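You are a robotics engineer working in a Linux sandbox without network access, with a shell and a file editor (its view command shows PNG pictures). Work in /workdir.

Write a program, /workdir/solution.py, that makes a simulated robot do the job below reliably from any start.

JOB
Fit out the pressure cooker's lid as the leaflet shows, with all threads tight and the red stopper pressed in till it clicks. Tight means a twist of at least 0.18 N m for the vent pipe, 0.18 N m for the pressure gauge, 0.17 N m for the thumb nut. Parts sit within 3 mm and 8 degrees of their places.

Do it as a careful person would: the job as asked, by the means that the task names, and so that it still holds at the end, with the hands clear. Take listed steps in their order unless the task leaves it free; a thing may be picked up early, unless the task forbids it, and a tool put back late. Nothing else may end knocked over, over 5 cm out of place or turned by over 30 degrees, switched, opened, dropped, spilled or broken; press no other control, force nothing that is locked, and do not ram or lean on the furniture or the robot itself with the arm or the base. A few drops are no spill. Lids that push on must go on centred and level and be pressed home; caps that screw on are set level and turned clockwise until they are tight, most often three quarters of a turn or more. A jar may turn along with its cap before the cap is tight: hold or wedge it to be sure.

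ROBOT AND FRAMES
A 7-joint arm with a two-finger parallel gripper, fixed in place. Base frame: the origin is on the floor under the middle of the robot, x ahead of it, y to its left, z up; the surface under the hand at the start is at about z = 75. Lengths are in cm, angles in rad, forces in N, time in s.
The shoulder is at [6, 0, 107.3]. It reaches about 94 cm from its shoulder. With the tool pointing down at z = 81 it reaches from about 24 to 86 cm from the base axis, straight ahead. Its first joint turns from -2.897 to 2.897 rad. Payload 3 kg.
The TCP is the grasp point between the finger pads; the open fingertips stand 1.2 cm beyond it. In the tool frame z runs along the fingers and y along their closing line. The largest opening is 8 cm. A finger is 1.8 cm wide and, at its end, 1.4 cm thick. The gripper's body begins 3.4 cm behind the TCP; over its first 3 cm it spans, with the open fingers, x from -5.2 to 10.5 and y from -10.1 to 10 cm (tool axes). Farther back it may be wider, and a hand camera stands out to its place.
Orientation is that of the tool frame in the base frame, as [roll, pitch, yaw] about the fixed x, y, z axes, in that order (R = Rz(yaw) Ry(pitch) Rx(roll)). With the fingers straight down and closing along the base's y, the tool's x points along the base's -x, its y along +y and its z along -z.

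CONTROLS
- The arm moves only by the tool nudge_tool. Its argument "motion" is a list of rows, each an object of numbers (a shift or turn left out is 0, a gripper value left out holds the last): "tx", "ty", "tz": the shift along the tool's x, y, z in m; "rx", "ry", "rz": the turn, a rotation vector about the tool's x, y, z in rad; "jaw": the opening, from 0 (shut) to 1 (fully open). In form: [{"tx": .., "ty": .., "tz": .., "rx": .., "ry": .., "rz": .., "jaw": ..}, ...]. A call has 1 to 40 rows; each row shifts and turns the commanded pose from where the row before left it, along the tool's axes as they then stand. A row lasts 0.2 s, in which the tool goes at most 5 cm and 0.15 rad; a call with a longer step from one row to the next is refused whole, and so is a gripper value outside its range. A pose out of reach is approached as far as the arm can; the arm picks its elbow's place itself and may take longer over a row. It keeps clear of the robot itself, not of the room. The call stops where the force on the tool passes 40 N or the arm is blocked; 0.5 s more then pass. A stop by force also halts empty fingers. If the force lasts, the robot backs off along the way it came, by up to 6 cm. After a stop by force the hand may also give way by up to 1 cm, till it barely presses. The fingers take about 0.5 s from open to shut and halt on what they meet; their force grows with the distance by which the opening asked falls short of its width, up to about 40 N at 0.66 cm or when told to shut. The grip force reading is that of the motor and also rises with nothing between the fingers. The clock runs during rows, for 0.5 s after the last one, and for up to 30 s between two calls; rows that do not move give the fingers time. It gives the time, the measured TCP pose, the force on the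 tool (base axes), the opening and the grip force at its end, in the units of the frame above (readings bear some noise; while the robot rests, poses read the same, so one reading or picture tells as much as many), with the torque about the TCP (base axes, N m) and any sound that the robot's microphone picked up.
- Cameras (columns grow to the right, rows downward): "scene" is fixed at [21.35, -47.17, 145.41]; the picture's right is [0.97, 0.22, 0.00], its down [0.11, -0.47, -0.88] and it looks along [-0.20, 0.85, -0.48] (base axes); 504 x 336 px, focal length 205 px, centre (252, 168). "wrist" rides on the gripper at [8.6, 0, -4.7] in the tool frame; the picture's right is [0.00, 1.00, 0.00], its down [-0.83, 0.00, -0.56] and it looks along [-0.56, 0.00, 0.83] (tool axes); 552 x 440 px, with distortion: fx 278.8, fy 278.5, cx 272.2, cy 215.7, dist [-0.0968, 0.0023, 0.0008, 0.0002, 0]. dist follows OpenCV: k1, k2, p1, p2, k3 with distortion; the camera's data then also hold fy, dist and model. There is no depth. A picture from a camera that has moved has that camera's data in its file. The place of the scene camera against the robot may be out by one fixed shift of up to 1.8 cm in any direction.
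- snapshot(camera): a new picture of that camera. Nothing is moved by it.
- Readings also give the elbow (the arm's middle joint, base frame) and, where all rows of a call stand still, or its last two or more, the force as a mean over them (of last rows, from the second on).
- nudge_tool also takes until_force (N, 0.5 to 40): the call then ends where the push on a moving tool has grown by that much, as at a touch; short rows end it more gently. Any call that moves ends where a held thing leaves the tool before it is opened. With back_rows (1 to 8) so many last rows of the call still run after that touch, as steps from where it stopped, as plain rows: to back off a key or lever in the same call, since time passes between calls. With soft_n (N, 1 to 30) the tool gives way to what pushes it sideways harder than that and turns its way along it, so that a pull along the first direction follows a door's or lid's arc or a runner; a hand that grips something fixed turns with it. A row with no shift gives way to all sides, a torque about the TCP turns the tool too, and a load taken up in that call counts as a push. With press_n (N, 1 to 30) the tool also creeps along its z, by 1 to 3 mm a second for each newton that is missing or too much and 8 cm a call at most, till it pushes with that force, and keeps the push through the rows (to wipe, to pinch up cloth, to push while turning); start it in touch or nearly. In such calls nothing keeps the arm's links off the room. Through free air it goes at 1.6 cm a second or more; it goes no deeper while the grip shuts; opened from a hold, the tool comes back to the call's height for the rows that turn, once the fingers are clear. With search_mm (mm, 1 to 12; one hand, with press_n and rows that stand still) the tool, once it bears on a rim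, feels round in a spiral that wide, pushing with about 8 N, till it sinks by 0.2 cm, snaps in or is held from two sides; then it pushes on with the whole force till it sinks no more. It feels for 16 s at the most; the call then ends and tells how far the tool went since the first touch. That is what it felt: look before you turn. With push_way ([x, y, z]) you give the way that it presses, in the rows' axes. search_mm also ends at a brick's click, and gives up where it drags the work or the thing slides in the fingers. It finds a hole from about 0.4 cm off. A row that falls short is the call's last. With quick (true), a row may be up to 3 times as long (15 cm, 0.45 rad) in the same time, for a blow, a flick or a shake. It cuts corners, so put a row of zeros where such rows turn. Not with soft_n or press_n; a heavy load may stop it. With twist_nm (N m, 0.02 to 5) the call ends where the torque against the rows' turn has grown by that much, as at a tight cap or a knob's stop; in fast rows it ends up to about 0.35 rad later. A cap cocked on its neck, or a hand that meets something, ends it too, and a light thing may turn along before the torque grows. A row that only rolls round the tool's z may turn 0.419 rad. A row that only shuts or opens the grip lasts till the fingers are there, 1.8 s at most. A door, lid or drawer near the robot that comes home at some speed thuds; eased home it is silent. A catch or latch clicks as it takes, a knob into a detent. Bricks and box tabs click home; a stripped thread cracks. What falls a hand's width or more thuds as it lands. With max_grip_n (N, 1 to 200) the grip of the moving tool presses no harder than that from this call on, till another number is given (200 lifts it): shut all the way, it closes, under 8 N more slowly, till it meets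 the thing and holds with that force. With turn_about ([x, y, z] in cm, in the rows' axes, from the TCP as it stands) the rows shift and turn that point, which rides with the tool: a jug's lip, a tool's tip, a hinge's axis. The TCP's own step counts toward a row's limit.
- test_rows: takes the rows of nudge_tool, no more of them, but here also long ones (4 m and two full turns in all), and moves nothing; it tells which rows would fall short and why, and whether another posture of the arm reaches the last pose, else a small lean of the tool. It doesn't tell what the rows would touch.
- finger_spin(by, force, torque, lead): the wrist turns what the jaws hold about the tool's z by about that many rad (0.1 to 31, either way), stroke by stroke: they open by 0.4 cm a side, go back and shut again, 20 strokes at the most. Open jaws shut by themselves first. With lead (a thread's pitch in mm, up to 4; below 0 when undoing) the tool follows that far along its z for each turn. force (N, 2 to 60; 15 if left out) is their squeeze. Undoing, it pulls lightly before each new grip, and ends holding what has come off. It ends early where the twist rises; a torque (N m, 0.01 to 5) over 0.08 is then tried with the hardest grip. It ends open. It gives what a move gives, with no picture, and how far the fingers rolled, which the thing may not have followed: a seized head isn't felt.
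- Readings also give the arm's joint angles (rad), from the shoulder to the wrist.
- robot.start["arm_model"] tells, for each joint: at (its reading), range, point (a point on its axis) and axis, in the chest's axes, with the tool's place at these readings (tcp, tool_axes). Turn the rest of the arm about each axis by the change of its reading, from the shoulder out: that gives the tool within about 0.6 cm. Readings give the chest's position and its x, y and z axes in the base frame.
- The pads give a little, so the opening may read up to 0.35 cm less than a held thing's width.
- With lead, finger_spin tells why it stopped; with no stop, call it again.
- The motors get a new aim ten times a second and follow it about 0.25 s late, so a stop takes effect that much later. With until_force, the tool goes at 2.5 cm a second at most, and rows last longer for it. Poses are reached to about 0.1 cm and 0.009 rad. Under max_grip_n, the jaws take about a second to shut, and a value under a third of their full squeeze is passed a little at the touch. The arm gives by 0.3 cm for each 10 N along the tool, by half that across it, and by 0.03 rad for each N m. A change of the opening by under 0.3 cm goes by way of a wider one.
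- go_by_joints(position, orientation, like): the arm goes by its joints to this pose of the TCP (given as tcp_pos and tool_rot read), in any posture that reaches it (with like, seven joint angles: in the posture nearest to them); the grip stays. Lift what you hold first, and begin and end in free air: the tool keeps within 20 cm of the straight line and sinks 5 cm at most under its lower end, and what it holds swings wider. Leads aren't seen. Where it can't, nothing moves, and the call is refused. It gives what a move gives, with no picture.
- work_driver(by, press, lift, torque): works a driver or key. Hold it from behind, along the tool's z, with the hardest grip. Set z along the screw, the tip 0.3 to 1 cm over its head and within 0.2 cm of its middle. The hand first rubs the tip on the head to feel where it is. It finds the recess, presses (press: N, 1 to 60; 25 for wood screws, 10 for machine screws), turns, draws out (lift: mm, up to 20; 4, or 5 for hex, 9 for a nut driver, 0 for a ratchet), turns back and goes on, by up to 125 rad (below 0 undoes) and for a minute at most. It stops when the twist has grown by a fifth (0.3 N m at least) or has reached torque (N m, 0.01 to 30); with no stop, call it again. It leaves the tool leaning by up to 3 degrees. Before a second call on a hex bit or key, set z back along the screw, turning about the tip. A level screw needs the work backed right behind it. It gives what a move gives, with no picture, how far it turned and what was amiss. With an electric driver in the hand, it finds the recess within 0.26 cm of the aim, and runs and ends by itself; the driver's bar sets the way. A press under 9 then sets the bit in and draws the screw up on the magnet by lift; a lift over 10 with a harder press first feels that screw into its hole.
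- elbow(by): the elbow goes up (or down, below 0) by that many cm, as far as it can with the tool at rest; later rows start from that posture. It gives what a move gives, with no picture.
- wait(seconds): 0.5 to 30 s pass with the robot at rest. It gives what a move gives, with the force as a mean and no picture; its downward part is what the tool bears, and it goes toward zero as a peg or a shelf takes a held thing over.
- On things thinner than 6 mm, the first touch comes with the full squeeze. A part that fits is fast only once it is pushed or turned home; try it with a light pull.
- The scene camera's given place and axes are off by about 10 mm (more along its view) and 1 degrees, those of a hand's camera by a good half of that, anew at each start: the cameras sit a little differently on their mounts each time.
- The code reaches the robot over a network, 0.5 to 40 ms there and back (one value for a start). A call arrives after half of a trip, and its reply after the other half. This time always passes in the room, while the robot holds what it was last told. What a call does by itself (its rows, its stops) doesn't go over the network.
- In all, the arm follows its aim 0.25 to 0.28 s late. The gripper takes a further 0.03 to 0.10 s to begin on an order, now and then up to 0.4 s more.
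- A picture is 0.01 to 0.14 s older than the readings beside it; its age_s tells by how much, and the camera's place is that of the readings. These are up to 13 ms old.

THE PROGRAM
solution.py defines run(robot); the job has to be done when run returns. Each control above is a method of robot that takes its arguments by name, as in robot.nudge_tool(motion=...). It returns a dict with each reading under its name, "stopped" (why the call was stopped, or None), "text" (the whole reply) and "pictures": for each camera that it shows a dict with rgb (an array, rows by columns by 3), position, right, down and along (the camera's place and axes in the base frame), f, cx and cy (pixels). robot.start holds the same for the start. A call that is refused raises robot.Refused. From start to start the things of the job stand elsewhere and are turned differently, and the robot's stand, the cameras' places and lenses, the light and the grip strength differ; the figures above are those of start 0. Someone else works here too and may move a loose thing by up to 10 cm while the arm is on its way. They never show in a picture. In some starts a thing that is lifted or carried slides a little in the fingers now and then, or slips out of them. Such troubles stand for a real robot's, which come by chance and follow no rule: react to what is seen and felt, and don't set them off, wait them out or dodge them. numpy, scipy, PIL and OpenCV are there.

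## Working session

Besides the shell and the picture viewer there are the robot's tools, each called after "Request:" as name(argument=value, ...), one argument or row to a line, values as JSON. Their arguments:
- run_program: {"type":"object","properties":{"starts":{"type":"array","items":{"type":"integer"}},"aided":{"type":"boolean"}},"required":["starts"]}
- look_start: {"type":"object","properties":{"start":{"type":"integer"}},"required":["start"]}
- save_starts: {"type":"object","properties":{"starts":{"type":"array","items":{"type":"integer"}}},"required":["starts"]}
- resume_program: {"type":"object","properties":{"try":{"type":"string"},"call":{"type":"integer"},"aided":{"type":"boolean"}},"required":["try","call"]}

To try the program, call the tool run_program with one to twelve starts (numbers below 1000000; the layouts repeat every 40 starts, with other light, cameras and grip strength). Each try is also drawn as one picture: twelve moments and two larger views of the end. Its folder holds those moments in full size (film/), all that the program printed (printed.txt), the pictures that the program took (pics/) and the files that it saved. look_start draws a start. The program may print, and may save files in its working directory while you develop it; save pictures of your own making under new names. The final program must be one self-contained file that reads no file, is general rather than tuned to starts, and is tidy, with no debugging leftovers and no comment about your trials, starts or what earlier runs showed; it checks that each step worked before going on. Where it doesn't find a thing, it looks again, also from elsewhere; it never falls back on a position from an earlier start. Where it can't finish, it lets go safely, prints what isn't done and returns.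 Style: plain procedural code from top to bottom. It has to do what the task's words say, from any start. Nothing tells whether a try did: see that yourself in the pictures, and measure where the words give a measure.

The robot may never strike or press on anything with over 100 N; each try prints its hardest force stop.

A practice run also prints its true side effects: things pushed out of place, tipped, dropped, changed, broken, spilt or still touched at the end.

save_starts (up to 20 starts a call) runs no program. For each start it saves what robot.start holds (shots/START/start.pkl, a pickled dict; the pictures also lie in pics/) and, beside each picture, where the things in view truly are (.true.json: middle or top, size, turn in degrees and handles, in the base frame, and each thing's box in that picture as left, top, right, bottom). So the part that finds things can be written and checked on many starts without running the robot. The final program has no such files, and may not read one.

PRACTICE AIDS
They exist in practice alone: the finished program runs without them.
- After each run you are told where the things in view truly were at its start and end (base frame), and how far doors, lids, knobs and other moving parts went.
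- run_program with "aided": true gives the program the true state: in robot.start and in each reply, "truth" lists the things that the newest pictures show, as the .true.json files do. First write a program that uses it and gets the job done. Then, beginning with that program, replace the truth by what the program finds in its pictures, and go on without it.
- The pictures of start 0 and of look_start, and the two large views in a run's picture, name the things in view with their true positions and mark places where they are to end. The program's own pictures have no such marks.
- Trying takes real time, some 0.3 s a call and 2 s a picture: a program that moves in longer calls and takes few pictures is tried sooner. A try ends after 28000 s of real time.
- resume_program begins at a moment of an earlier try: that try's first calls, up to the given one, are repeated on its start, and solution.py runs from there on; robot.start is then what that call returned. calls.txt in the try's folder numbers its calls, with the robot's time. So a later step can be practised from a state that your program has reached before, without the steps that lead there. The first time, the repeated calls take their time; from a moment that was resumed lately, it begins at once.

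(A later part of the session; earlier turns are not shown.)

```bash
cd /workdir; cat src/s34_search.py src/s36_world.py
```

```text
def level_grid(centre, reach, cell):
    """The points of a level square about the centre; x grows with the columns and y with the rows."""
    ticks = np.arange(-round(reach / cell), round(reach / cell) + 1) * cell
    return np.dstack([*np.meshgrid(ticks, ticks), np.zeros((len(ticks), len(ticks)))]) + centre


def laid_out(view, grid):
    """A view laid onto a level grid, in true colours, and where it shows the room."""
    pixels = project(view, grid)
    return sample(view["image"], pixels) / state["white"], in_picture(view, pixels)


def paint_of(image, paint, cell):
    """How much each cell of a laid-out view looks like the paint, from 0 to 1."""
    hue, colour, light = cv2.split(cv2.cvtColor(image, cv2.COLOR_RGB2HSV))
    if paint in PAINTS:
        middle, width, least, most = PAINTS[paint]
        return (np.clip(2 - np.abs((hue - middle + 180) % 360 - 180) / width, 0, 1)
                * np.clip(np.minimum(colour / least, most / (colour + 1e-3)) * 4 - 3, 0, 1))
    light = np.log(light + 8)
    if paint in ("black", "dial"):
        window = np.ones((int(6 / cell) | 1,) * 2)
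        contrast = cv2.morphologyEx(light, cv2.MORPH_BLACKHAT, window)
        if paint == "dial":
            contrast = np.maximum(contrast, cv2.morphologyEx(light, cv2.MORPH_TOPHAT, window))
        return np.clip(contrast * 2 - 0.4, 0, 1) * np.clip(2 - colour / 0.25, 0, 1)
    dx, dy = (cv2.Sobel(light, cv2.CV_32F, *order, scale=0.125 / cell) for order in ((1, 0), (0, 1)))
    size = dx * dx + dy * dy + 0.06
    xx, yy, xy = (cv2.GaussianBlur(term / size, (0, 0), 0.9 / cell) for term in (dx * dx, dy * dy, dx * dy))
    return xx + yy - np.hypot(xx - yy, 2 * xy)


def seen_at_height(layer, view, centre, cell, rise, scaled=True):
    """A layer laid out at the centre's height, as it would lie so much higher."""
    eye = camera_of(view)[:3, 3] - centre
    gain, middle = eye[2] / (eye[2] - rise), (len(layer) - 1) / 2
    shift = (1 - gain) * (eye[:2] / cell + scaled * middle)
    matrix = np.column_stack([np.eye(2) * (gain if scaled else 1), shift])
    return cv2.warpAffine(layer, matrix, layer.shape[1::-1], flags=cv2.INTER_LINEAR | cv2.WARP_INVERSE_MAP)


def spots_of(paint, size, views, centre, reach, rises, cell=0.2):
    """Places where the views agree on a spot of the paint and size, the clearest first."""
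    grid = level_grid(centre, reach, cell)
    total = np.zeros((len(rises), *grid.shape[:2], 2), np.float32)
    for view in views:
        image, free = laid_out(view, grid)
        layer = paint_of(image, paint, cell)
        layer = cv2.GaussianBlur(layer, (0, 0), size / cell) - 0.7 * cv2.GaussianBlur(layer, (0, 0), 3 * size / cell)
        ways = unit(camera_of(view)[:3, 3] - grid)
        trust = (cv2.erode(free, np.ones((9, 9))) * ways[..., 2] ** 2).astype(np.float32)
        layer = np.dstack([np.sqrt(np.maximum(layer, 0)) * trust, trust])
        total += [seen_at_height(layer, view, centre, cell, rise) for rise in rises]
    votes = total[..., 0] / (total[..., 1] + 0.5)
    best = votes.max(axis=0)
    rows, columns = np.nonzero((best == cv2.dilate(best, np.ones((11, 11)))) & (best > 0.08))
    places = grid[rows, columns] + np.outer(np.array(rises)[votes.argmax(axis=0)[rows, columns]], UP)
    order = np.argsort(-best[rows, columns])
    return places[order], best[rows, columns][order]


def stencil(name, pose, view, centre, half, cell):
    """What a part should look like in a laid-out view: the run of its edges, and its paint."""
    shape, eye = SHAPES[name], camera_of(view)[:3, 3]

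    def cells(points):
        points = outof(pose, points)
        flat = eye + (points - eye) * ((centre[2] - eye[2]) / (points[:, 2:] - eye[2]))
        return (flat - centre)[:, :2] / cell + half

    points, ways, shown = edges_of(shape, into(pose, eye))
    at = cells(points[shown])
    along = unit(cells(points[shown] + 0.02 * ways[shown]) - at)
    layers = np.zeros((2 * half + 1, 2 * half + 1, 3), np.float32)
    columns, rows = np.clip(np.rint(at), 0, 2 * half).astype(int).T
    layers[rows, columns, :2] = np.column_stack([along[:, 1] ** 2 - along[:, 0] ** 2, -2 * along[:, 0] * along[:, 1]])
    count = np.count_nonzero(layers[..., 0])
    if PARTS[name]["paint"] in PAINTS:
        painted = np.zeros(layers.shape[:2], np.float32)
        for corners in pieces_of(PAINTED.get(name, shape)):
            cv2.fillConvexPoly(painted, cv2.convexHull(np.rint(cells(corners)).astype(np.int32)), 1.0)
        contrast = painted - cv2.GaussianBlur(painted, (0, 0), 0.3 / cell)
        layers[..., 2] = contrast * PAINT_WEIGHT * count / (np.sum(contrast * painted) + 1e-6)
    return layers, count


def search(name, centre, reach, turns, views):
    """The part's best place about the centre for each of the turns: poses and scores, the best first."""
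    middle, radius = ball_of(SHAPES[name])
    cell = 0.1 if radius < 4 else 0.16
    half, rises = int(radius * 1.35 / cell) + 5, np.arange(-1.2, 1.3, 0.2)
    span = round(reach / cell) + 10
    grid, fields = level_grid(centre, (span + half) * cell, cell), []
    for view in views:
        image, free = laid_out(view, grid)
        field = np.dstack([cv2.GaussianBlur(grain_of(image), (0, 0), 0.9), paint_of(image, PARTS[name]["paint"], cell)])
        fields.append(field * free[..., None])
    poses, scores = [], []
    for axes in turns:
        pose, total, counts = pose_of(axes, centre - axes @ middle), 0, 0
        for view, field in zip(views, fields):
            layers, count = stencil(name, pose, view, centre, half, cell)
            match = cv2.matchTemplate(field, layers, cv2.TM_CCORR)
            total += np.array([seen_at_height(match, view, centre, cell, rise, False) for rise in rises])[:, 10:-10, 10:-10]
            counts += count
        level, row, column = np.unravel_index(total.argmax(), total.shape)
        pose[:3, 3] += [(column - span + 10) * cell, (row - span + 10) * cell, rises[level]]
        poses.append(pose)
        scores.append(total.max() / counts)
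    order = np.argsort(scores)[::-1]
    return np.array(poses)[order], np.array(scores)[order]


def turns_of(name):
    """Ways in which a part may stand or lie."""
    if not PARTS[name]["round"]:
        return [turn([0, 0, yaw]) @ turn([roll, 0, 0]) for roll in np.radians([0, 90, 180, 270])[:PARTS[name]["sides"]]
                for yaw in np.radians(np.arange(0, 180, 5))]
    tilts = np.radians([0, 22, 45, 67, 90, 113, 135, 158, 180])[:9 if PARTS[name]["sides"] > 1 else 5]
    return [turn(tilt * heading(yaw)) for tilt in tilts
            for yaw in np.linspace(0, 2 * np.pi, int(17 * np.sin(tilt)) + 1, endpoint=False)]


def middle_of(name, pose):
    return outof(pose, ball_of(SHAPES[name])[0])


def afloat(name, pose):
    """How far a part in this pose would hang over, or sink into, whatever it should rest on."""
    skin = outof(pose, skin_of(name)[::5])
    gaps = skin[:, 2] - ground_at(state["floor"], skin)
    return max(gaps.min(), -np.percentile(gaps, 4), 0)


def recognise(name, centre, reach, views, tries=5):
    """The pose in which a part near the centre fits the views best, and the worth of that fit (0 to 1)."""
    poses, scores = search(name, centre, reach, turns_of(name), views)
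    scores = scores - [0.3 * max(afloat(name, pose) - 0.4, 0) - 0.05 * (pose[2, 2] > 0.99) for pose in poses]
    poses, found = poses[np.argsort(-scores)], []
    while len(poses) and len(found) < tries:
        pose = poses[0]
        poses = poses[poses[:, :3, 2] @ pose[:3, 2] < 0.9]
        for angle in (0.17, 0.08):
            turns = [pose[:3, :3] @ turn(angle * heading(yaw)) for yaw in np.arange(6) * np.pi / 3]
            pose = search(name, middle_of(name, pose), 0.3, [pose[:3, :3]] + turns, views)[0][0]
        pose, support = fit(SHAPES[name], pose, views, [1, 1, 1, 0.4, 0.4, 0.4], (4, 3, 3, 2, 2))
        score = search(name, middle_of(name, pose), 0, [pose[:3, :3]], views)[1][0]
        best = 1 + PAINT_WEIGHT if PARTS[name]["paint"] in PAINTS else 1
        found.append((pose, (support + score) / (1 + best) - 0.4 * max(afloat(name, pose) - 0.2, 0)))
    return max(found, key=lambda item: item[1])


# ---------------------------------------------------------------- what stands on the table

@functools.cache
def skin_of(name):
    """Points all over the outside of a shape."""
    points = []
    for part in SHAPES[name]:
        if part["outer"] is None:
            continue
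        rim = part["profile"][1:] if part["profile"][0, 0] > part["profile"][1, 0] else part["profile"]
        reach = part["half"] + rim[:, 0].max()
        xs, ys = (np.linspace(-side, side, int(2 * side / SKIN_GAP) + 2) for side in reach)
        flat = np.stack(np.meshgrid(xs, ys), axis=-1).reshape(-1, 2)
        radii = np.hypot(*np.maximum(np.abs(flat) - part["half"], 0).T)
        for (inner, low), (outer, high) in zip(rim[:-1], rim[1:]):
            if abs(outer - inner) > 0.01:
                share = (radii - inner) / (outer - inner)
                keep = (share >= 0) & (share <= 1)
                points.append(np.column_stack([flat[keep] + part["at"], low + share[keep] * (high - low)]))
            if abs(high - low) > 0.01:
                points += [ring_of(part, inner + t * (outer - inner), low + t * (high - low), int(max(inner, outer) * 7 / SKIN_GAP) + 4)
                           for t in np.linspace(0, 1, int(abs(high - low) / SKIN_GAP) + 2)]
    return np.vstack(points)


def cells_of(points):
    cells = np.rint((points[..., :2] - state["shoulder"][:2]) / MAP_CELL).astype(int) + MAP_HALF
    return np.clip(cells[..., 1], 0, 2 * MAP_HALF), np.clip(cells[..., 0], 0, 2 * MAP_HALF)


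def ground_at(heights, points):
    return heights[cells_of(points)]


def heights_of(things, under=None):
    """A map of the height of the table with these things on it."""
    heights = np.full((2 * MAP_HALF + 1,) * 2, state["table"], np.float32)
    for thing in things:
        skin = outof(thing["pose"], skin_of(thing["name"]))
        np.maximum.at(heights, cells_of(skin), skin[:, 2].astype(np.float32))
    return heights if under is None else np.maximum(heights, under)


def widened(heights, margin):
    size = 2 * round(margin / MAP_CELL) + 1
    return cv2.dilate(heights, cv2.getStructuringElement(cv2.MORPH_ELLIPSE, (size, size)))


def map_floor():
    """Map all that parts can rest on: the table, the boards, and the lid with what is fitted to it."""
    for part in state["parts"]:
        if part["seat"] is not None:
            part["pose"] = state["lid"] @ part["seat"]
    fitted = [part for part in state["parts"] if part["seat"] is not None]
    state["floor"] = heights_of([{"name": "lid", "pose": state["lid"]}] + state["stands"] + fitted)


def others(part):
    return [other for other in state["parts"] if other is not part and other["pose"] is not None]


def spot_slab(layer, grid, half, yaws):
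    """The pose of the rectangle that best covers a patch of the layer, and how well it does."""
    cell = grid[0, 1, 0] - grid[0, 0, 0]
    local, found = level_grid(np.zeros(3), max(half) + 8, cell), []
    for yaw in yaws:
        within = np.all(np.abs(local @ turn([0, 0, yaw]))[..., :2] < half, axis=-1).astype(np.float32)
        contrast = within - cv2.GaussianBlur(within, (0, 0), 2.5 / cell)
        _, score, _, (column, row) = cv2.minMaxLoc(cv2.filter2D(layer, -1, contrast / np.sum(contrast * within)))
        found.append((upright(grid[row, column], yaw), score))
    return max(found, key=lambda item: item[1])


def find_stands(views):
    """The two boards and the leaflet, as far as the views show them."""
    lid, level = state["lid"][:3, 3], [1, 1, 1e-3, 1e-3, 1e-3, 0.1]
    grid = level_grid([*lid[:2], state["table"] + 0.4], 64, 0.4)
    laid = [laid_out(view, grid) for view in views]
    wood, paper = (sum(paint_of(image, paint, 0.4) * free for image, free in laid) / (sum(free for _, free in laid) + 0.3)
                   for paint in ("wood", "paper"))
    boards, stands = [], []
    for _ in range(2):
        pose, score = spot_slab(wood, grid, (10, 15.5), np.arange(0, np.pi, 0.05))
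        pose[2, 3] = state["table"]
        wood[np.all(np.abs(into(pose, grid))[..., :2] < (12, 18), axis=-1)] = 0
        if score > 0.4:
            fits = [fit(BOARD, pose @ upright(np.zeros(3), flip), views, level, (8, 6, 4, 3, 2)) for flip in (0, np.pi)]
            boards.append(max(fits, key=lambda item: item[1])[0])
    boards.sort(key=lambda pose: -fit(VALVE_PEGS, pose, views, [0.01] * 6, (2,))[1])
    stands += [{"name": name, "pose": pose} for name, pose in zip(("valve board", "handle board"), boards)]
    behind = (grid - lid) @ heading(bearing_of(lid)) > 5
    pose, score = spot_slab(paper * behind, grid, (21, 4), bearing_of(lid) - np.pi / 2 + np.arange(-0.9, 0.9, 0.05))
    if score > 0.15:
        stands.append({"name": "leaflet", "pose": pose @ upright([0, -4, -0.4])})
    return stands


def best_views(views, place, count):
    """The views that show a place largest."""
    shown = [view for view in views if in_picture(view, project(view, place + CROSS)).min() > 0.9]
    return sorted(shown, key=lambda view: np.linalg.norm(camera_of(view)[:3, 3] - place)
                  / unit(camera_of(view)[:3, 3] - place)[2])[:count]


def find_part(part, views, centre, reach):
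    """The likeliest pose of a part within reach of the centre, and its worth."""
    name, facts = part["name"], PARTS[part["name"]]
    centre = np.array([*centre[:2], state["table"] + 1.6])
    rises = np.arange(-1, 5.5, 0.7)
    places, _ = spots_of(facts["paint"], facts["size"], views, centre, reach, rises)
    ground = ground_at(state["floor"], places)
    free = (places[:, 2] > ground - 0.3) & (ground < state["table"] + 8) & (places[:, 2] < ground + 4.5)
    free &= np.abs(np.hypot(*(places - state["shoulder"])[:, :2].T) - 58) < 36
    for other in others(part):
        free &= ~inside(SHAPES[other["name"]], into(other["pose"], places), 0.7)
    best = None, 0.0
    for place in places[free][:facts["tries"]]:
        shown = best_views(views, place, 4)
        if len(shown) > 1:
            pose, worth = recognise(name, place, 1.6 if facts["round"] else 4, shown)
            middle = middle_of(name, pose)
            taken = any(inside(SHAPES[other["name"]], into(other["pose"], middle + 0.3 * CROSS), 0.1).any() for other in others(part))
            if worth > best[1] and not taken:
                best = pose, worth
        if best[1] > SURE:
            break
    return best
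```

```bash
cd /workdir; cat src/s40_arm.py; cat tools/dev.py tools/surv.py tools/logger.py tools/survey_run.py; cat /tmp/b.py
```

```text
# ---------------------------------------------------------------- the arm

def act(robot, control, **arguments):
    """Run a control and note its readings."""
    reply = getattr(robot, control)(**arguments)
    note(reply)
    return reply


def note(reply):
    state["tool"] = pose_of(Rotation.from_euler("xyz", reply["tool_rot"]).as_matrix(), reply["tcp_pos"])
    state["opening"], state["joints"] = reply["opening"], np.array(reply["joint angles"])


def bearing_of(place):
    return np.arctan2(place[1] - state["shoulder"][1], place[0] - state["shoulder"][0])


def range_of(place):
    return np.hypot(*(np.asarray(place)[:2] - state["shoulder"][:2]))


def around(bearing, distance, height):
    return np.array([*(state["shoulder"][:2] + distance * heading(bearing)[:2]), height])


def heading(yaw):
    return np.array([np.cos(yaw), np.sin(yaw), 0.0])


def hand_down(place, yaw):
    """The tool pointing down, with its camera looking along the yaw."""
    return pose_of(turn([0, 0, yaw]) @ np.diag([-1.0, 1, -1]), place)


def aim_camera(target, yaw, distance, slope):
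    """The tool's pose from which the camera looks at the target, along the yaw and down by the slope."""
    axes = turn([0, 0, yaw]) @ turn([0, slope - CAMERA_SLOPE, 0]) @ np.diag([-1.0, 1, -1])
    eye = target + distance * (np.sin(slope) * UP - np.cos(slope) * heading(yaw))
    return pose_of(axes, eye - axes @ CAMERA_ON_TOOL[:3, 3])


def posture(tools):
    """For tool poses: the wrist's centre, the forearm's way, the last joint's angle, and the slack (cm) to the arm's limits."""
    x, y, z, place = np.moveaxis(tools[..., :3, :], -1, 0)
    flange = place - HAND_LENGTH * z - state["shoulder"]
    offset = unit(flange * [1, 1, 0])
    for _ in range(5):
        wrist = flange - WRIST_OFFSET * offset
        span, level = np.linalg.norm(wrist, axis=-1), unit(wrist * [1, 1, 0])
        bend = np.arccos(np.clip((span ** 2 + FOREARM ** 2 - UPPER_ARM ** 2) / (2 * span * FOREARM), -1, 1))
        pitch = (np.arcsin(wrist[..., 2] / span) - bend - FOREARM_KINK)[..., None]
        forearm, over = np.cos(pitch) * level + np.sin(pitch) * UP, np.cos(pitch) * UP - np.sin(pitch) * level
        offset = unit(np.cross(z, np.cross(forearm + 0.12 * over, z)))
    roll = wrap(np.arctan2(np.sum(offset * y, axis=-1), -np.sum(offset * x, axis=-1)) + WRIST_MIDDLE) - WRIST_MIDDLE
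    slack = np.min([LONGEST_SPAN - span, span - SHORTEST_SPAN, 10 * (WRIST_TRAVEL - np.abs(roll + WRIST_MIDDLE)),
                    10 * (0.02 - np.sum(z * over, axis=-1))], axis=0)
    return wrist + state["shoulder"], forearm, roll, slack


def lean_and_yaw(pose):
    """A tool's orientation as a lean from straight down and a yaw within the wrist's travel."""
    lean = turn_between(-UP, pose[:3, 2])
    ahead = -lean.T @ pose[:3, 0]
    middle = bearing_of(pose[:3, 3]) - posture(pose)[2]
    return cv2.Rodrigues(lean)[0].ravel(), middle + wrap(np.arctan2(ahead[1], ahead[0]) - middle)


def backed(tool, distance):
    """The tool's pose drawn back along its fingers."""
    return pose_of(tool[:3, :3], tool[:3, 3] - distance * tool[:3, 2])


def hover(place, yaw, height):
    """The tool aimed at a place from so far off, leaning as little as the arm's reach allows."""
    sideways = np.cross(heading(bearing_of(place)), UP)
    tools = [backed(pose_of(turn(lean * sideways) @ hand_down(place, yaw)[:3, :3], place), height)
             for lean in sorted(np.arange(-0.4, 0.75, 0.05), key=abs)]
    return tools[np.argmax(np.minimum(posture(np.array(tools))[3], 1.5))]


def line_of(start, goal, step=3.5):
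    """Poses from start to goal that keep off the robot's stand and unwind the wrist the right way."""
    (lean0, yaw0), (lean1, yaw1) = lean_and_yaw(start), lean_and_yaw(goal)
    shift = goal[:3, 3] - start[:3, 3]
    swing = np.hypot(np.linalg.norm(lean1 - lean0), yaw1 - yaw0)
    count = int(max(np.linalg.norm(shift) / step, swing / 0.11)) + 1
    nearest = min(36.0, range_of(start[:3, 3]), range_of(goal[:3, 3]))
    poses = []
    for t in np.arange(1, count + 1) / count:
        place = start[:3, 3] + t * shift
        place = around(bearing_of(place), max(range_of(place), nearest - 0.05), place[2])
        axes = turn(lean0 + t * (lean1 - lean0)) @ hand_down(place, yaw0 + t * (yaw1 - yaw0))[:3, :3]
        poses.append(pose_of(axes, place))
    return poses


def follow(robot, poses, opening=None, **options):
    """Take the tool through the poses; gives the last reply."""
    for first in range(0, len(poses), 40):
        rows = []
        for pose in poses[first:first + 40]:
            step = np.linalg.inv(state["aim"]) @ pose
            values = [*(step[:3, 3] / 100), *cv2.Rodrigues(step[:3, :3])[0].ravel()]
            rows.append({key: float(value) for key, value in zip(("tx", "ty", "tz", "rx", "ry", "rz"), values)})
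            state["aim"] = pose
        if opening is not None:
            rows[0]["jaw"] = float(np.clip(opening / WIDEST, 0, 1))
        reply = act(robot, "nudge_tool", motion=rows, **options)
        if reply["stopped"] or not close_to(state["tool"], state["aim"], 1.0, 0.05):
            state["aim"] = state["tool"]
            break
    return reply


def close_to(pose, other, distance, angle):
    return (np.linalg.norm(pose[:3, 3] - other[:3, 3]) < distance
            and np.linalg.norm(cv2.Rodrigues(pose[:3, :3].T @ other[:3, :3])[0]) < angle)


def move(robot, goal, step=3.5, **options):
    return follow(robot, line_of(state["aim"], goal, step), **options)


def look(robot):
    """Let the arm come to rest and take a picture with the hand's camera."""
    act(robot, "wait", seconds=0.5)
    view = view_of(robot.snapshot(camera="wrist")["pictures"]["wrist"], state["opening"])
    drift = cv2.Rodrigues(state["tool"][:3, :3] @ state["aim"][:3, :3].T)[0].ravel()
    state["aim"] = shifted(state["aim"], 0.5 * np.concatenate([state["tool"][:3, 3] - state["aim"][:3, 3], drift]))
    return view
import sys,glob,pickle,time
sys.path.insert(0,'/workdir/tools')
from sheet import sheet
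for f in sorted(glob.glob('/workdir/src/s*.py')): exec(compile(open(f).read(),f,'exec'))
np.set_printoptions(precision=3,suppress=True,linewidth=160)
def draw(view,items,scale=3,crop=None,gamma=.8):
    im=cv2.resize((255*(view['image']/255)**gamma).astype(np.uint8),None,fx=scale,fy=scale,interpolation=cv2.INTER_CUBIC)
    allp=[]
    for shape,pose in items:
        P,px,n=outline(shape,pose,view);allp.append(px)
        for u in px: cv2.circle(im,tuple(np.round((u+.5)*scale-.5).astype(int).tolist()),0 if scale<3 else 1,(0,255,0) if len(allp)==1 else (255,0,255),-1)
    if crop:
        c=np.vstack(allp) if len(allp) and len(np.vstack(allp)) else project(view,items[0][1][:3,3][None])
        c=((c.min(0)+c.max(0))/2*scale).astype(int)
        im=cv2.getRectSubPix(im,(crop,crop),(float(c[0]),float(c[1])))
    return im
def mountvec(): return np.r_[state['mount'][:3,3],np.degrees(cv2.Rodrigues(state['mount'][:3,:3])[0].ravel())]
def load(run): 
    O=pickle.load(open(glob.glob(f'/workdir/runs/{run}*/shots.pkl')[0],'rb'))
    for o in O: o['v']=view_of(o['pic'],o.get('opening',8))
    return O
exec(open('/workdir/tools/dev.py').read())
import json
def loadrun(run):
    """views (with tag, truth) of a logged run"""
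    L=[json.loads(l) for l in open(f'{run}/log.jsonl')]
    snaps=[l for l in L if l['call']=='snapshot' and l['args'].get('camera')=='wrist']
    files=sorted(glob.glob(f'{run}/pics/*_wrist.json'))
    V=[];T={}
    for f,l in zip(files,[L[0]]+snaps):
        p=json.load(open(f));p['rgb']=cv2.imread(f[:-4]+'png')[...,::-1].copy()
        v=view_of(p,l.get('opening') or 8.0);v['tag']=l.get('tag','start');v['truth']=l.get('truth') or [];v['rgb']=p['rgb'];v['n']=l['n'];v['mount']=l.get('mount');V.append(v)
        for t in v['truth']: T[(t['name'],tuple(t['centre']))]=t
    arm=L[0]['arm']
    state['shoulder']=np.array([6,0,107.31])
    return V,list(T.values()),arm
STARTS=[1,5,7,8,9,15,20,27,30,33,34,38]
def survey(i): return loadrun(f'/workdir/data/012_start{i}')
CAL=pickle.load(open('/workdir/v/cal.pkl','rb'))
def calsurvey(i):
    V,T,arm=survey(i);lid,state['mount']=CAL[i];state['doubt']=.25;state['table']=lid[2,3]-3.8;state['lid']=lid;state['white']=np.ones(3,np.float32)
    g=np.vstack([laid_out(v,level_grid(lid[:3,3],12,.5))[0].reshape(-1,3) for v in V[1:7]]);g=g[(g.min(1)>30)&(g.max(1)<235)];state['white']=np.median(g/g[:,1:2],axis=0)
    return V,T,lid
def ortho(views,pose,hx,hy,px=.1,mode='median'):
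    xs=np.arange(-hx,hx,px);ys=np.arange(hy,-hy,-px)
    P=outof(pose,np.dstack([*np.meshgrid(xs,ys),np.zeros((len(ys),len(xs)))]))
    S=[]
    for v in views:
        u=project(v,P);im=sample(v['image'],u);im[in_picture(v,u)<.9]=np.nan;S.append(im)
    import warnings;warnings.simplefilter('ignore')
    return np.nan_to_num(np.nanmedian(S,axis=0)).clip(0,255).astype(np.uint8)
def tr(T,name): return [t for t in T if t['name']==name]
NAMES={'fibre washer':'washer','valve weight':'weight','lock pin':'lock pin','heat shield':'heat shield','lid handle':'handle','vent pipe':'vent pipe','pressure gauge':'gauge','safety stopper':'stopper','thumb nut':'thumb nut'}
def groups(V,T):
    G={}
    for v in V[18:]: G.setdefault(v['tag'],[]).append(v)
    for tag,vs in G.items():
        *n,x,y=tag.split();n=' '.join(n);t=min(tr(T,n),key=lambda t:np.hypot(t['centre'][0]-float(x),t['centre'][1]-float(y)))
        yield NAMES[n],t,vs
INV={v:k for k,v in NAMES.items()}
def world(i):
    V,T,lid=calsurvey(i);W={}
    for k in (0,1): W.update(pickle.load(open(f'/workdir/v/world{k}.pkl','rb')))
    state.update(W[i]);map_floor();return V,T,lid


import json as _json, time as _time
class _Log:
    def __init__(self, robot):
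        self.r = robot; self.start = robot.start; self.Refused = robot.Refused; self.n = 0; self.t0 = _time.time()
        self.f = open("log.jsonl", "w"); self.truth = robot.start.get("truth")
        self.f.write(_json.dumps(dict(n=0, call="start", text=robot.start["text"], truth=self.truth, arm=robot.start.get("arm_model"))) + "\n")
    def __getattr__(self, name):
        def call(**kw):
            r = getattr(self.r, name)(**kw); self.n += 1
            if "truth" in r: self.truth = r["truth"]
            a = {k: (len(v) if k == "motion" else v) for k, v in kw.items()}
            self.f.write(_json.dumps(dict(n=self.n, call=name, args=a, t=round(_time.time() - self.t0, 1), cpu=round(_time.process_time(), 1), text=r["text"], tag=state.get("tag"), opening=state.get("opening"),
                truth=r.get("truth") if name == "snapshot" else None, mount=state["mount"].tolist() if name == "snapshot" else None), default=lambda o: np.asarray(o).tolist()) + "\n"); self.f.flush()
            return r
        return call
_run = run
_out = open("notes.txt", "w")
def print(*a, **k):
    _out.write("[%d] " % _L.n + " ".join(str(x) for x in a) + "\n"); _out.flush()
def run(robot):
    global _L
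    np.set_printoptions(precision=2, suppress=True, linewidth=200)
    _L = _Log(robot)
    try:
        _run(_L)
    except Exception:
        import traceback; print(traceback.format_exc()); raise
def run(robot):
    note(robot.start); state['aim']=state['tool']; state['shoulder']=np.array(robot.start['chest position'])+robot.start['arm_model']['point'][0]
    known={}
    def learn():
        for t in robot.truth or []: known[(t['name'],round(t['centre'][0]/3),round(t['centre'][1]/3))]=t
    learn()
    lid=np.array([t for t in known.values() if t['name']=='cooker lid'][0]['centre']);lid[2]=79.5
    def go(p,tag):
        for k in range(2):
            r=move(robot,p,opening=8)
            if close_to(state['tool'],p,1,.05):break
            print(tag,'short',np.round(p[:3,3],1),np.round(posture(p)[2:],2),r['text'])
        state['tag']=tag;look(robot);learn()
        w,f,roll,slack=posture(state['tool']);print(tag,'roll',round(float(roll),2),'slack',round(float(slack),1),np.round(state['joints'],2))
    b=bearing_of(lid)
    for yaw,d,el in ((0,27,66),(-1.6,21,56),(-.5,19,46),(.7,21,62),(1.8,19,48),(3.0,22,60)):
        go(aim_camera(lid,b+yaw,d,np.radians(el)),'lid')
    for db,r in ((0,50),(-26,50),(-52,50),(-46,76),(-27,76),(-9,76),(9,76),(27,76),(46,76),(52,50),(26,50)):
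        a=b+np.radians(db)
        go(aim_camera(around(a,r,75),a,38,np.radians(70)),'ring')
    names=('fibre washer','valve weight','lock pin','heat shield','lid handle','vent pipe','pressure gauge','safety stopper','thumb nut')
    P=sorted([t for t in known.values() if t['name'] in names],key=lambda t:-wrap(bearing_of(t['centre'])-b))
    seen=set();rolls=[0.3,1.5,2.7]
    for t in P:
        if t['name']=='fibre washer' and t['name'] in seen: continue
        seen.add(t['name']);c=np.array(t['centre'])
        for k in rolls: go(hover(c,bearing_of(c)+k,12 if t['size'][0]>10 else 9.5),t['name']+' %.1f %.1f'%(c[0],c[1]))
        rolls=rolls[::-1]
exec(open('/workdir/tools/surv.py').read())
INV={v:k for k,v in NAMES.items()};W={}
for i in STARTS[int(sys.argv[1])::2]:
    V,T,lid=calsurvey(i);t0=time.time();s=''
    state['stands']=find_stands(V[7:18])
    for st in state['stands']:
        t=tr(T,st['name'] if 'board' in st['name'] else 'cooker lid leaflet')[0];P=upright(t['centre'],np.radians(t['yaw']))
        e=into(P,st['pose'][:3,3])[:2]+([0,9.65] if st['name']=='leaflet' else 0);s+=f" {st['name'][:3]} {np.linalg.norm(e):.1f}/{np.degrees(wrap(yaw_of(st['pose'])-yaw_of(P))):.0f}"
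    state['parts']=[dict(name=n,pose=None,seat=None) for n in ('heat shield','handle','weight','stopper','washer','washer','gauge','lock pin','thumb nut','thumb nut','vent pipe')]
    map_floor();t1=time.time()
    for p in state['parts']:
        p['pose'],w=find_part(p,V[1:18],lid[:3,3],62);n=p['name']
        if p['pose'] is None: s+=f' |{n[:5]} NONE!!';continue
        t=min(tr(T,INV[n]),key=lambda t:np.linalg.norm(middle_of(n,p['pose'])-t['centre']));e=np.linalg.norm(middle_of(n,p['pose'])-t['centre']);dt=np.degrees(tilt_of(p['pose']))-t['tilt']
        s+=f" |{n[:5]} {w:.2f}"+(f' {e:.1f}/{dt:.0f}!!' if e>.35 or abs(dt)>8 else '')
    print(i,s,round(t1-t0),round(time.time()-t1),flush=True)
    W[i]=dict(stands=state['stands'],parts=state['parts'])
pickle.dump(W,open(f'/workdir/v/world{sys.argv[1]}.pkl','wb'))
```

View /workdir/start0/pics/000_scene.png

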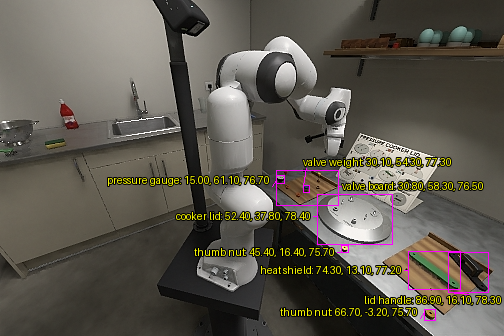

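```bash
cd /workdir; ls data/012_start5 data/012_start5/pics | head -20; head -c 2500 data/012_start5/log.jsonl; echo; sed -n 2,4p data/012_start5/log.jsonl | cut -c1-900; cat tools/exp.py; ls runs/009_start10 runs/010_start10
```

```text
data/012_start5:
calls.txt
film
film.png
log.jsonl
pics
printed.txt
solution.py

data/012_start5/pics:
000_scene.json
000_scene.png
000_wrist.json
000_wrist.png
003_wrist.json
003_wrist.png
007_wrist.json
007_wrist.png
010_wrist.json
010_wrist.png
{"n": 0, "call": "start", "text": "clock: 0.0\ntcp_pos: [25.88, 36.83, 104.26]\ntool_rot: [3.141, 0.0, 3.142]\ncontact_force: [-0.7, -0.6, 0.5]\nmoment: [-0.01, -0.05, -0.01]\nopening: 8.01\ngrasp_force: 0.1\njoint angles: [1.061, -0.358, 0.014, 2.527, 0.005, 0.972, 1.072]\nelbow: [4.43, -3.12, 139.86]\nchest position: [-0.0, -0.01, 107.29]\nchest axes: [[1.0, 0.0, 0.0], [0.0, 1.0, 0.0], [0.0, 0.0, 1.0]]", "truth": [{"name": "cooker lid", "centre": [46.3, 40.8, 78.4], "size": [32.8, 32.8, 6.9], "yaw": -44.0, "tilt": 0, "foot_top_z": [75.0, 81.9]}, {"name": "fibre washer", "centre": [16.3, 57.3, 77.0], "size": [2.6, 2.6, 0.6], "yaw": -45.0, "tilt": 0, "foot_top_z": [76.7, 77.3]}, {"name": "fibre washer", "centre": [22.6, 50.9, 77.0], "size": [2.6, 2.6, 0.6], "yaw": -45.0, "tilt": 0, "foot_top_z": [76.7, 77.3]}, {"name": "valve weight", "centre": [16.5, 70.0, 76.6], "size": [3.2, 3.2, 3.0], "yaw": 42.0, "tilt": 87, "foot_top_z": [74.4, 78.7]}, {"name": "lock pin", "centre": [40.8, 81.2, 75.8], "size": [1.6, 1.6, 3.3], "yaw": 127.0, "tilt": 90, "foot_top_z": [74.7, 76.9]}, {"name": "heat shield", "centre": [67.5, 17.3, 77.2], "size": [15.6, 3.2, 0.8], "yaw": -45.0, "tilt": 0, "foot_top_z": [76.8, 77.6]}, {"name": "lid handle", "centre": [79.3, 18.0, 78.3], "size": [15.0, 2.6, 5.0], "yaw": 153.0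, "tilt": 0, "foot_top_z": [75.8, 80.8]}, {"name": "vent pipe", "centre": [9.8, 60.5, 77.3], "size": [2.6, 2.6, 3.8], "yaw": 59.0, "tilt": 27, "foot_top_z": [74.8, 79.7]}, {"name": "pressure gauge", "centre": [43.4, 76.8, 76.7], "size": [4.8, 4.8, 3.4], "yaw": -62.0, "tilt": 0, "foot_top_z": [75.0, 78.4]}, {"name": "safety stopper", "centre": [20.5, 42.9, 76.1], "size": [2.1, 2.1, 2.2], "yaw": -157.0, "tilt": 0, "foot_top_z": [75.0, 77.3]}, {"name": "thumb nut", "centre": [71.0, 1.5, 75.7], "size": [2.3, 2.3, 1.4], "yaw": -170.0, "tilt": 0, "foot_top_z": [75.0, 76.4]}, {"name": "thumb nut", "centre": [64.1, 29.3, 76.1], "size": [2.3, 2.3, 1.4], "yaw": -17.0, "tilt": 27, "foot_top_z": [74.8, 77.4]}, {"name": "valve board", "centre": [27.2, 61.9, 76.5], "size": [20.0, 30.0, 3.0], "yaw": -45.0, "tilt": 0, "foot_top_z": [75.0, 78.0]}], "arm": {"at": [1.06186, -0.35709, 0.01361, 2.52654, 0.00576, 0.97215, 1.07128], "range": [[-2.86234, 2.86234], [-1.72788, 1.72788], [-2.86234, 2.86234], [0.10472, 3.03687], [-2.86234, 2.86234], [-0.57596, 3.12414], [-3.64774, 2.07694]], "point": [[6.0, 0.0, 0.0], [6.0, 0.0, 0.0], [0.62, -9.65, 29.61], [4.28, -2.84, 32.49], [21.67, 29.11, 17.6
{"n": 1, "call": "nudge_tool", "args": {"motion": 8}, "t": 1.7, "cpu": 0.4, "text": "clock: 2.1\ntcp_pos: [44.0, 38.42, 97.98]\ntool_rot: [-3.14, -0.183, -2.347]\ncontact_force: [-0.2, -0.1, 0.5]\nmoment: [-0.01, 0.0, -0.02]\nopening: 8.01\ngrasp_force: 0.0\njoint angles: [0.941, 0.182, -0.155, 2.049, 0.028, 1.096, -0.023]\nelbow: [14.92, 10.28, 137.18]\njoints allow a turn about the tool's z of: [2.094, -3.665]\nchest position: [-0.0, -0.01, 107.29]\nchest axes: [[1.0, 0.0, 0.0], [0.0, 1.0, 0.0], [0.0, 0.0, 1.0]]", "tag": null, "opening": 8.01, "truth": null, "mount": null}
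{"n": 2, "call": "wait", "args": {"seconds": 0.5}, "t": 2.4, "cpu": 0.4, "text": "clock: 3.1\ntcp_pos: [43.95, 38.42, 97.98]\ntool_rot: [-3.138, -0.181, -2.351]\ncontact_force: [0.3, -0.3, 0.7]\nmean force: [0.24, -0.09, -0.03]\nmoment: [0.02, 0.01, 0.03]\nopening: 8.01\ngrasp_force: 0.0\njoint angles: [0.942, 0.18, -0.155, 2.053, 0.026, 1.093, -0.017]\nelbow: [14.92, 10.28, 137.18]\nchest position: [-0.0, -0.01, 107.29]\nchest axes: [[1.0, 0.0, 0.0], [0.0, 1.0, 0.0], [0.0, 0.0, 1.0]]", "tag": "lid", "opening": 8.01, "truth": null, "mount": null}
{"n": 3, "call": "snapshot", "args": {"camera": "wrist"}, "t": 3.9, "cpu": 0.4, "text": "taken", "tag": "lid", "opening": 8.01, "truth": [{"name": "cooker lid", "centre": [46.3, 40.8, 78.4], "size": [32.8, 32.8, 6.9], "yaw": -44.0, "tilt": 0, "foot_top_z": [75.0, 81.9]}, {"name": "fibre washer", "centre": [16.3, 57.3, 77.0], "size": [2.6, 2.6, 0.6], "yaw": -45.0, "tilt": 0, "foot_top_z": [76.7, 77.3]}, {"name": "fibre washer", "centre": [22.6, 50.9, 77.0], "size": [2.6, 2.6, 0.6], "yaw": -45.0, "tilt": 0, "foot_top_z": [76.7, 77.3]}, {"name": "valve weight", "centre": [16.5, 70.0, 76.6], "size": [3.2, 3.2, 3.0], "yaw": 42.0, "tilt": 87, "foot_top_z": [74.4, 78.7]}, {"name": "lock pin", "centre": [40.8, 81.2, 75.8], "size": [1.6, 1.6, 3.3], "yaw": 127.0, "tilt": 90, "foot_top_z": [74.7, 76.9]}, {"name": "heat shield", "centre": [67.5, 17.3, 77.2], "size": [15.6, 3.2, 0.8], "yaw": -45.0, "
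def txt(tag,r):
    t=[l for l in r['text'].split('\n') if not l.startswith(('joint','elbow','chest','tool_rot'))]
    print(tag,'|'.join(t).replace('contact_force','F').replace('tcp_pos','p').replace('grasp_force','g').replace('opening','o').replace('moment','M').replace(', ',','), '' if r['stopped'] is None else 'STOP:'+str(r['stopped']))
    return r
def exact(robot,p,R,**kw):
    p=np.array(p,float)
    goto(robot,p,R,**kw)
    go(robot,p,R)
def jaw(robot,w,**kw): return note(robot.nudge_tool(motion=[dict(jaw=w/8)],**kw))
def tr(robot,name,near=None):
    r=robot.snapshot(camera='wrist')
    L=[t for t in r['truth'] if t['name']==name]
    print('   TRUE',name,[(t['centre'],t['foot_top_z'][0],t['yaw'],t['tilt']) for t in L])
def dz(robot,d,n=None,**kw):
    n=n or int(np.ceil(abs(d)/.3))
    return note(robot.nudge_tool(motion=[dict(tz=d/n/100)]*n,**kw))
def pick(robot,c,z,yaw,w,grip=20):
    goto(robot,[*S['p'][:2],92],S['R'])
    goto(robot,[c[0],c[1],92],down(yaw),jaw=min(w+1.6,8)/8)
    exact(robot,[c[0],c[1],z+3],down(yaw))
    go(robot,[c[0],c[1],z],down(yaw),step=.6,until_force=5)
    txt('grip',jaw(robot,0,max_grip_n=grip))
    txt('lift',go(robot,[c[0],c[1],92],down(yaw),step=2))
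def over(robot,xy,z,yaw):
    goto(robot,[*xy,92],down(yaw))
    exact(robot,[*xy,z],down(yaw))
    txt('over %s'%np.round(xy,2),S['r'])
LIDP=np.array([51.852,3.855]);LA=np.radians(-93.44)
def L(x,y): return LIDP+np.array([[np.cos(LA),-np.sin(LA)],[np.sin(LA),np.cos(LA)]])@[x,y]
import time
T0=time.time()
def where(robot,name,near):
    c=np.array(near,float)
    for k in range(3):
        goto(robot,[*S['p'][:2],92],S['R'])
        yaw=np.arctan2(c[1],c[0])
        goto(robot,[c[0],c[1],92],down(yaw),jaw=1)
        L=[t for t in robot.snapshot(camera='wrist')['truth'] if t['name']==name]
        t=min(L,key=lambda t:np.hypot(*(np.array(t['centre'][:2])-c[:2])))
        d=np.hypot(*(np.array(t['centre'][:2])-c[:2]));c=np.array(t['centre'])
        if d<1:break
    return t
def exact(robot,p,R,**kw):
    p=np.array(p,float)
    goto(robot,p,R,**kw);E=[]
    for k in range(4):
        E.append((S['p']-p).round(2).tolist())
        if np.linalg.norm(S['p']-p)<.04: break
        go(robot,p,R)
    print('  exact',E,'t=%.0f'%(time.time()-T0))
def txt(tag,r):
    t=[l for l in r['text'].split('\n') if not l.startswith(('joint','elbow','chest','tool_rot'))]
    print(tag,'|'.join(t).replace('contact_force','F').replace('tcp_pos','p').replace('grasp_force','g').replace('opening','o').replace('moment','M').replace(', ',',').replace('the force on the tool changed by as much as was asked; the commanded pose now lies on the row\'s line,as far along as the tool got','FORCE'),'t=%.0f'%(time.time()-T0))
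    return r
runs/009_start10:
calls.txt
film.png
printed.txt
shots.pkl
solution.py

runs/010_start10:
calls.txt
film.png
printed.txt
shots.pkl
solution.py
```

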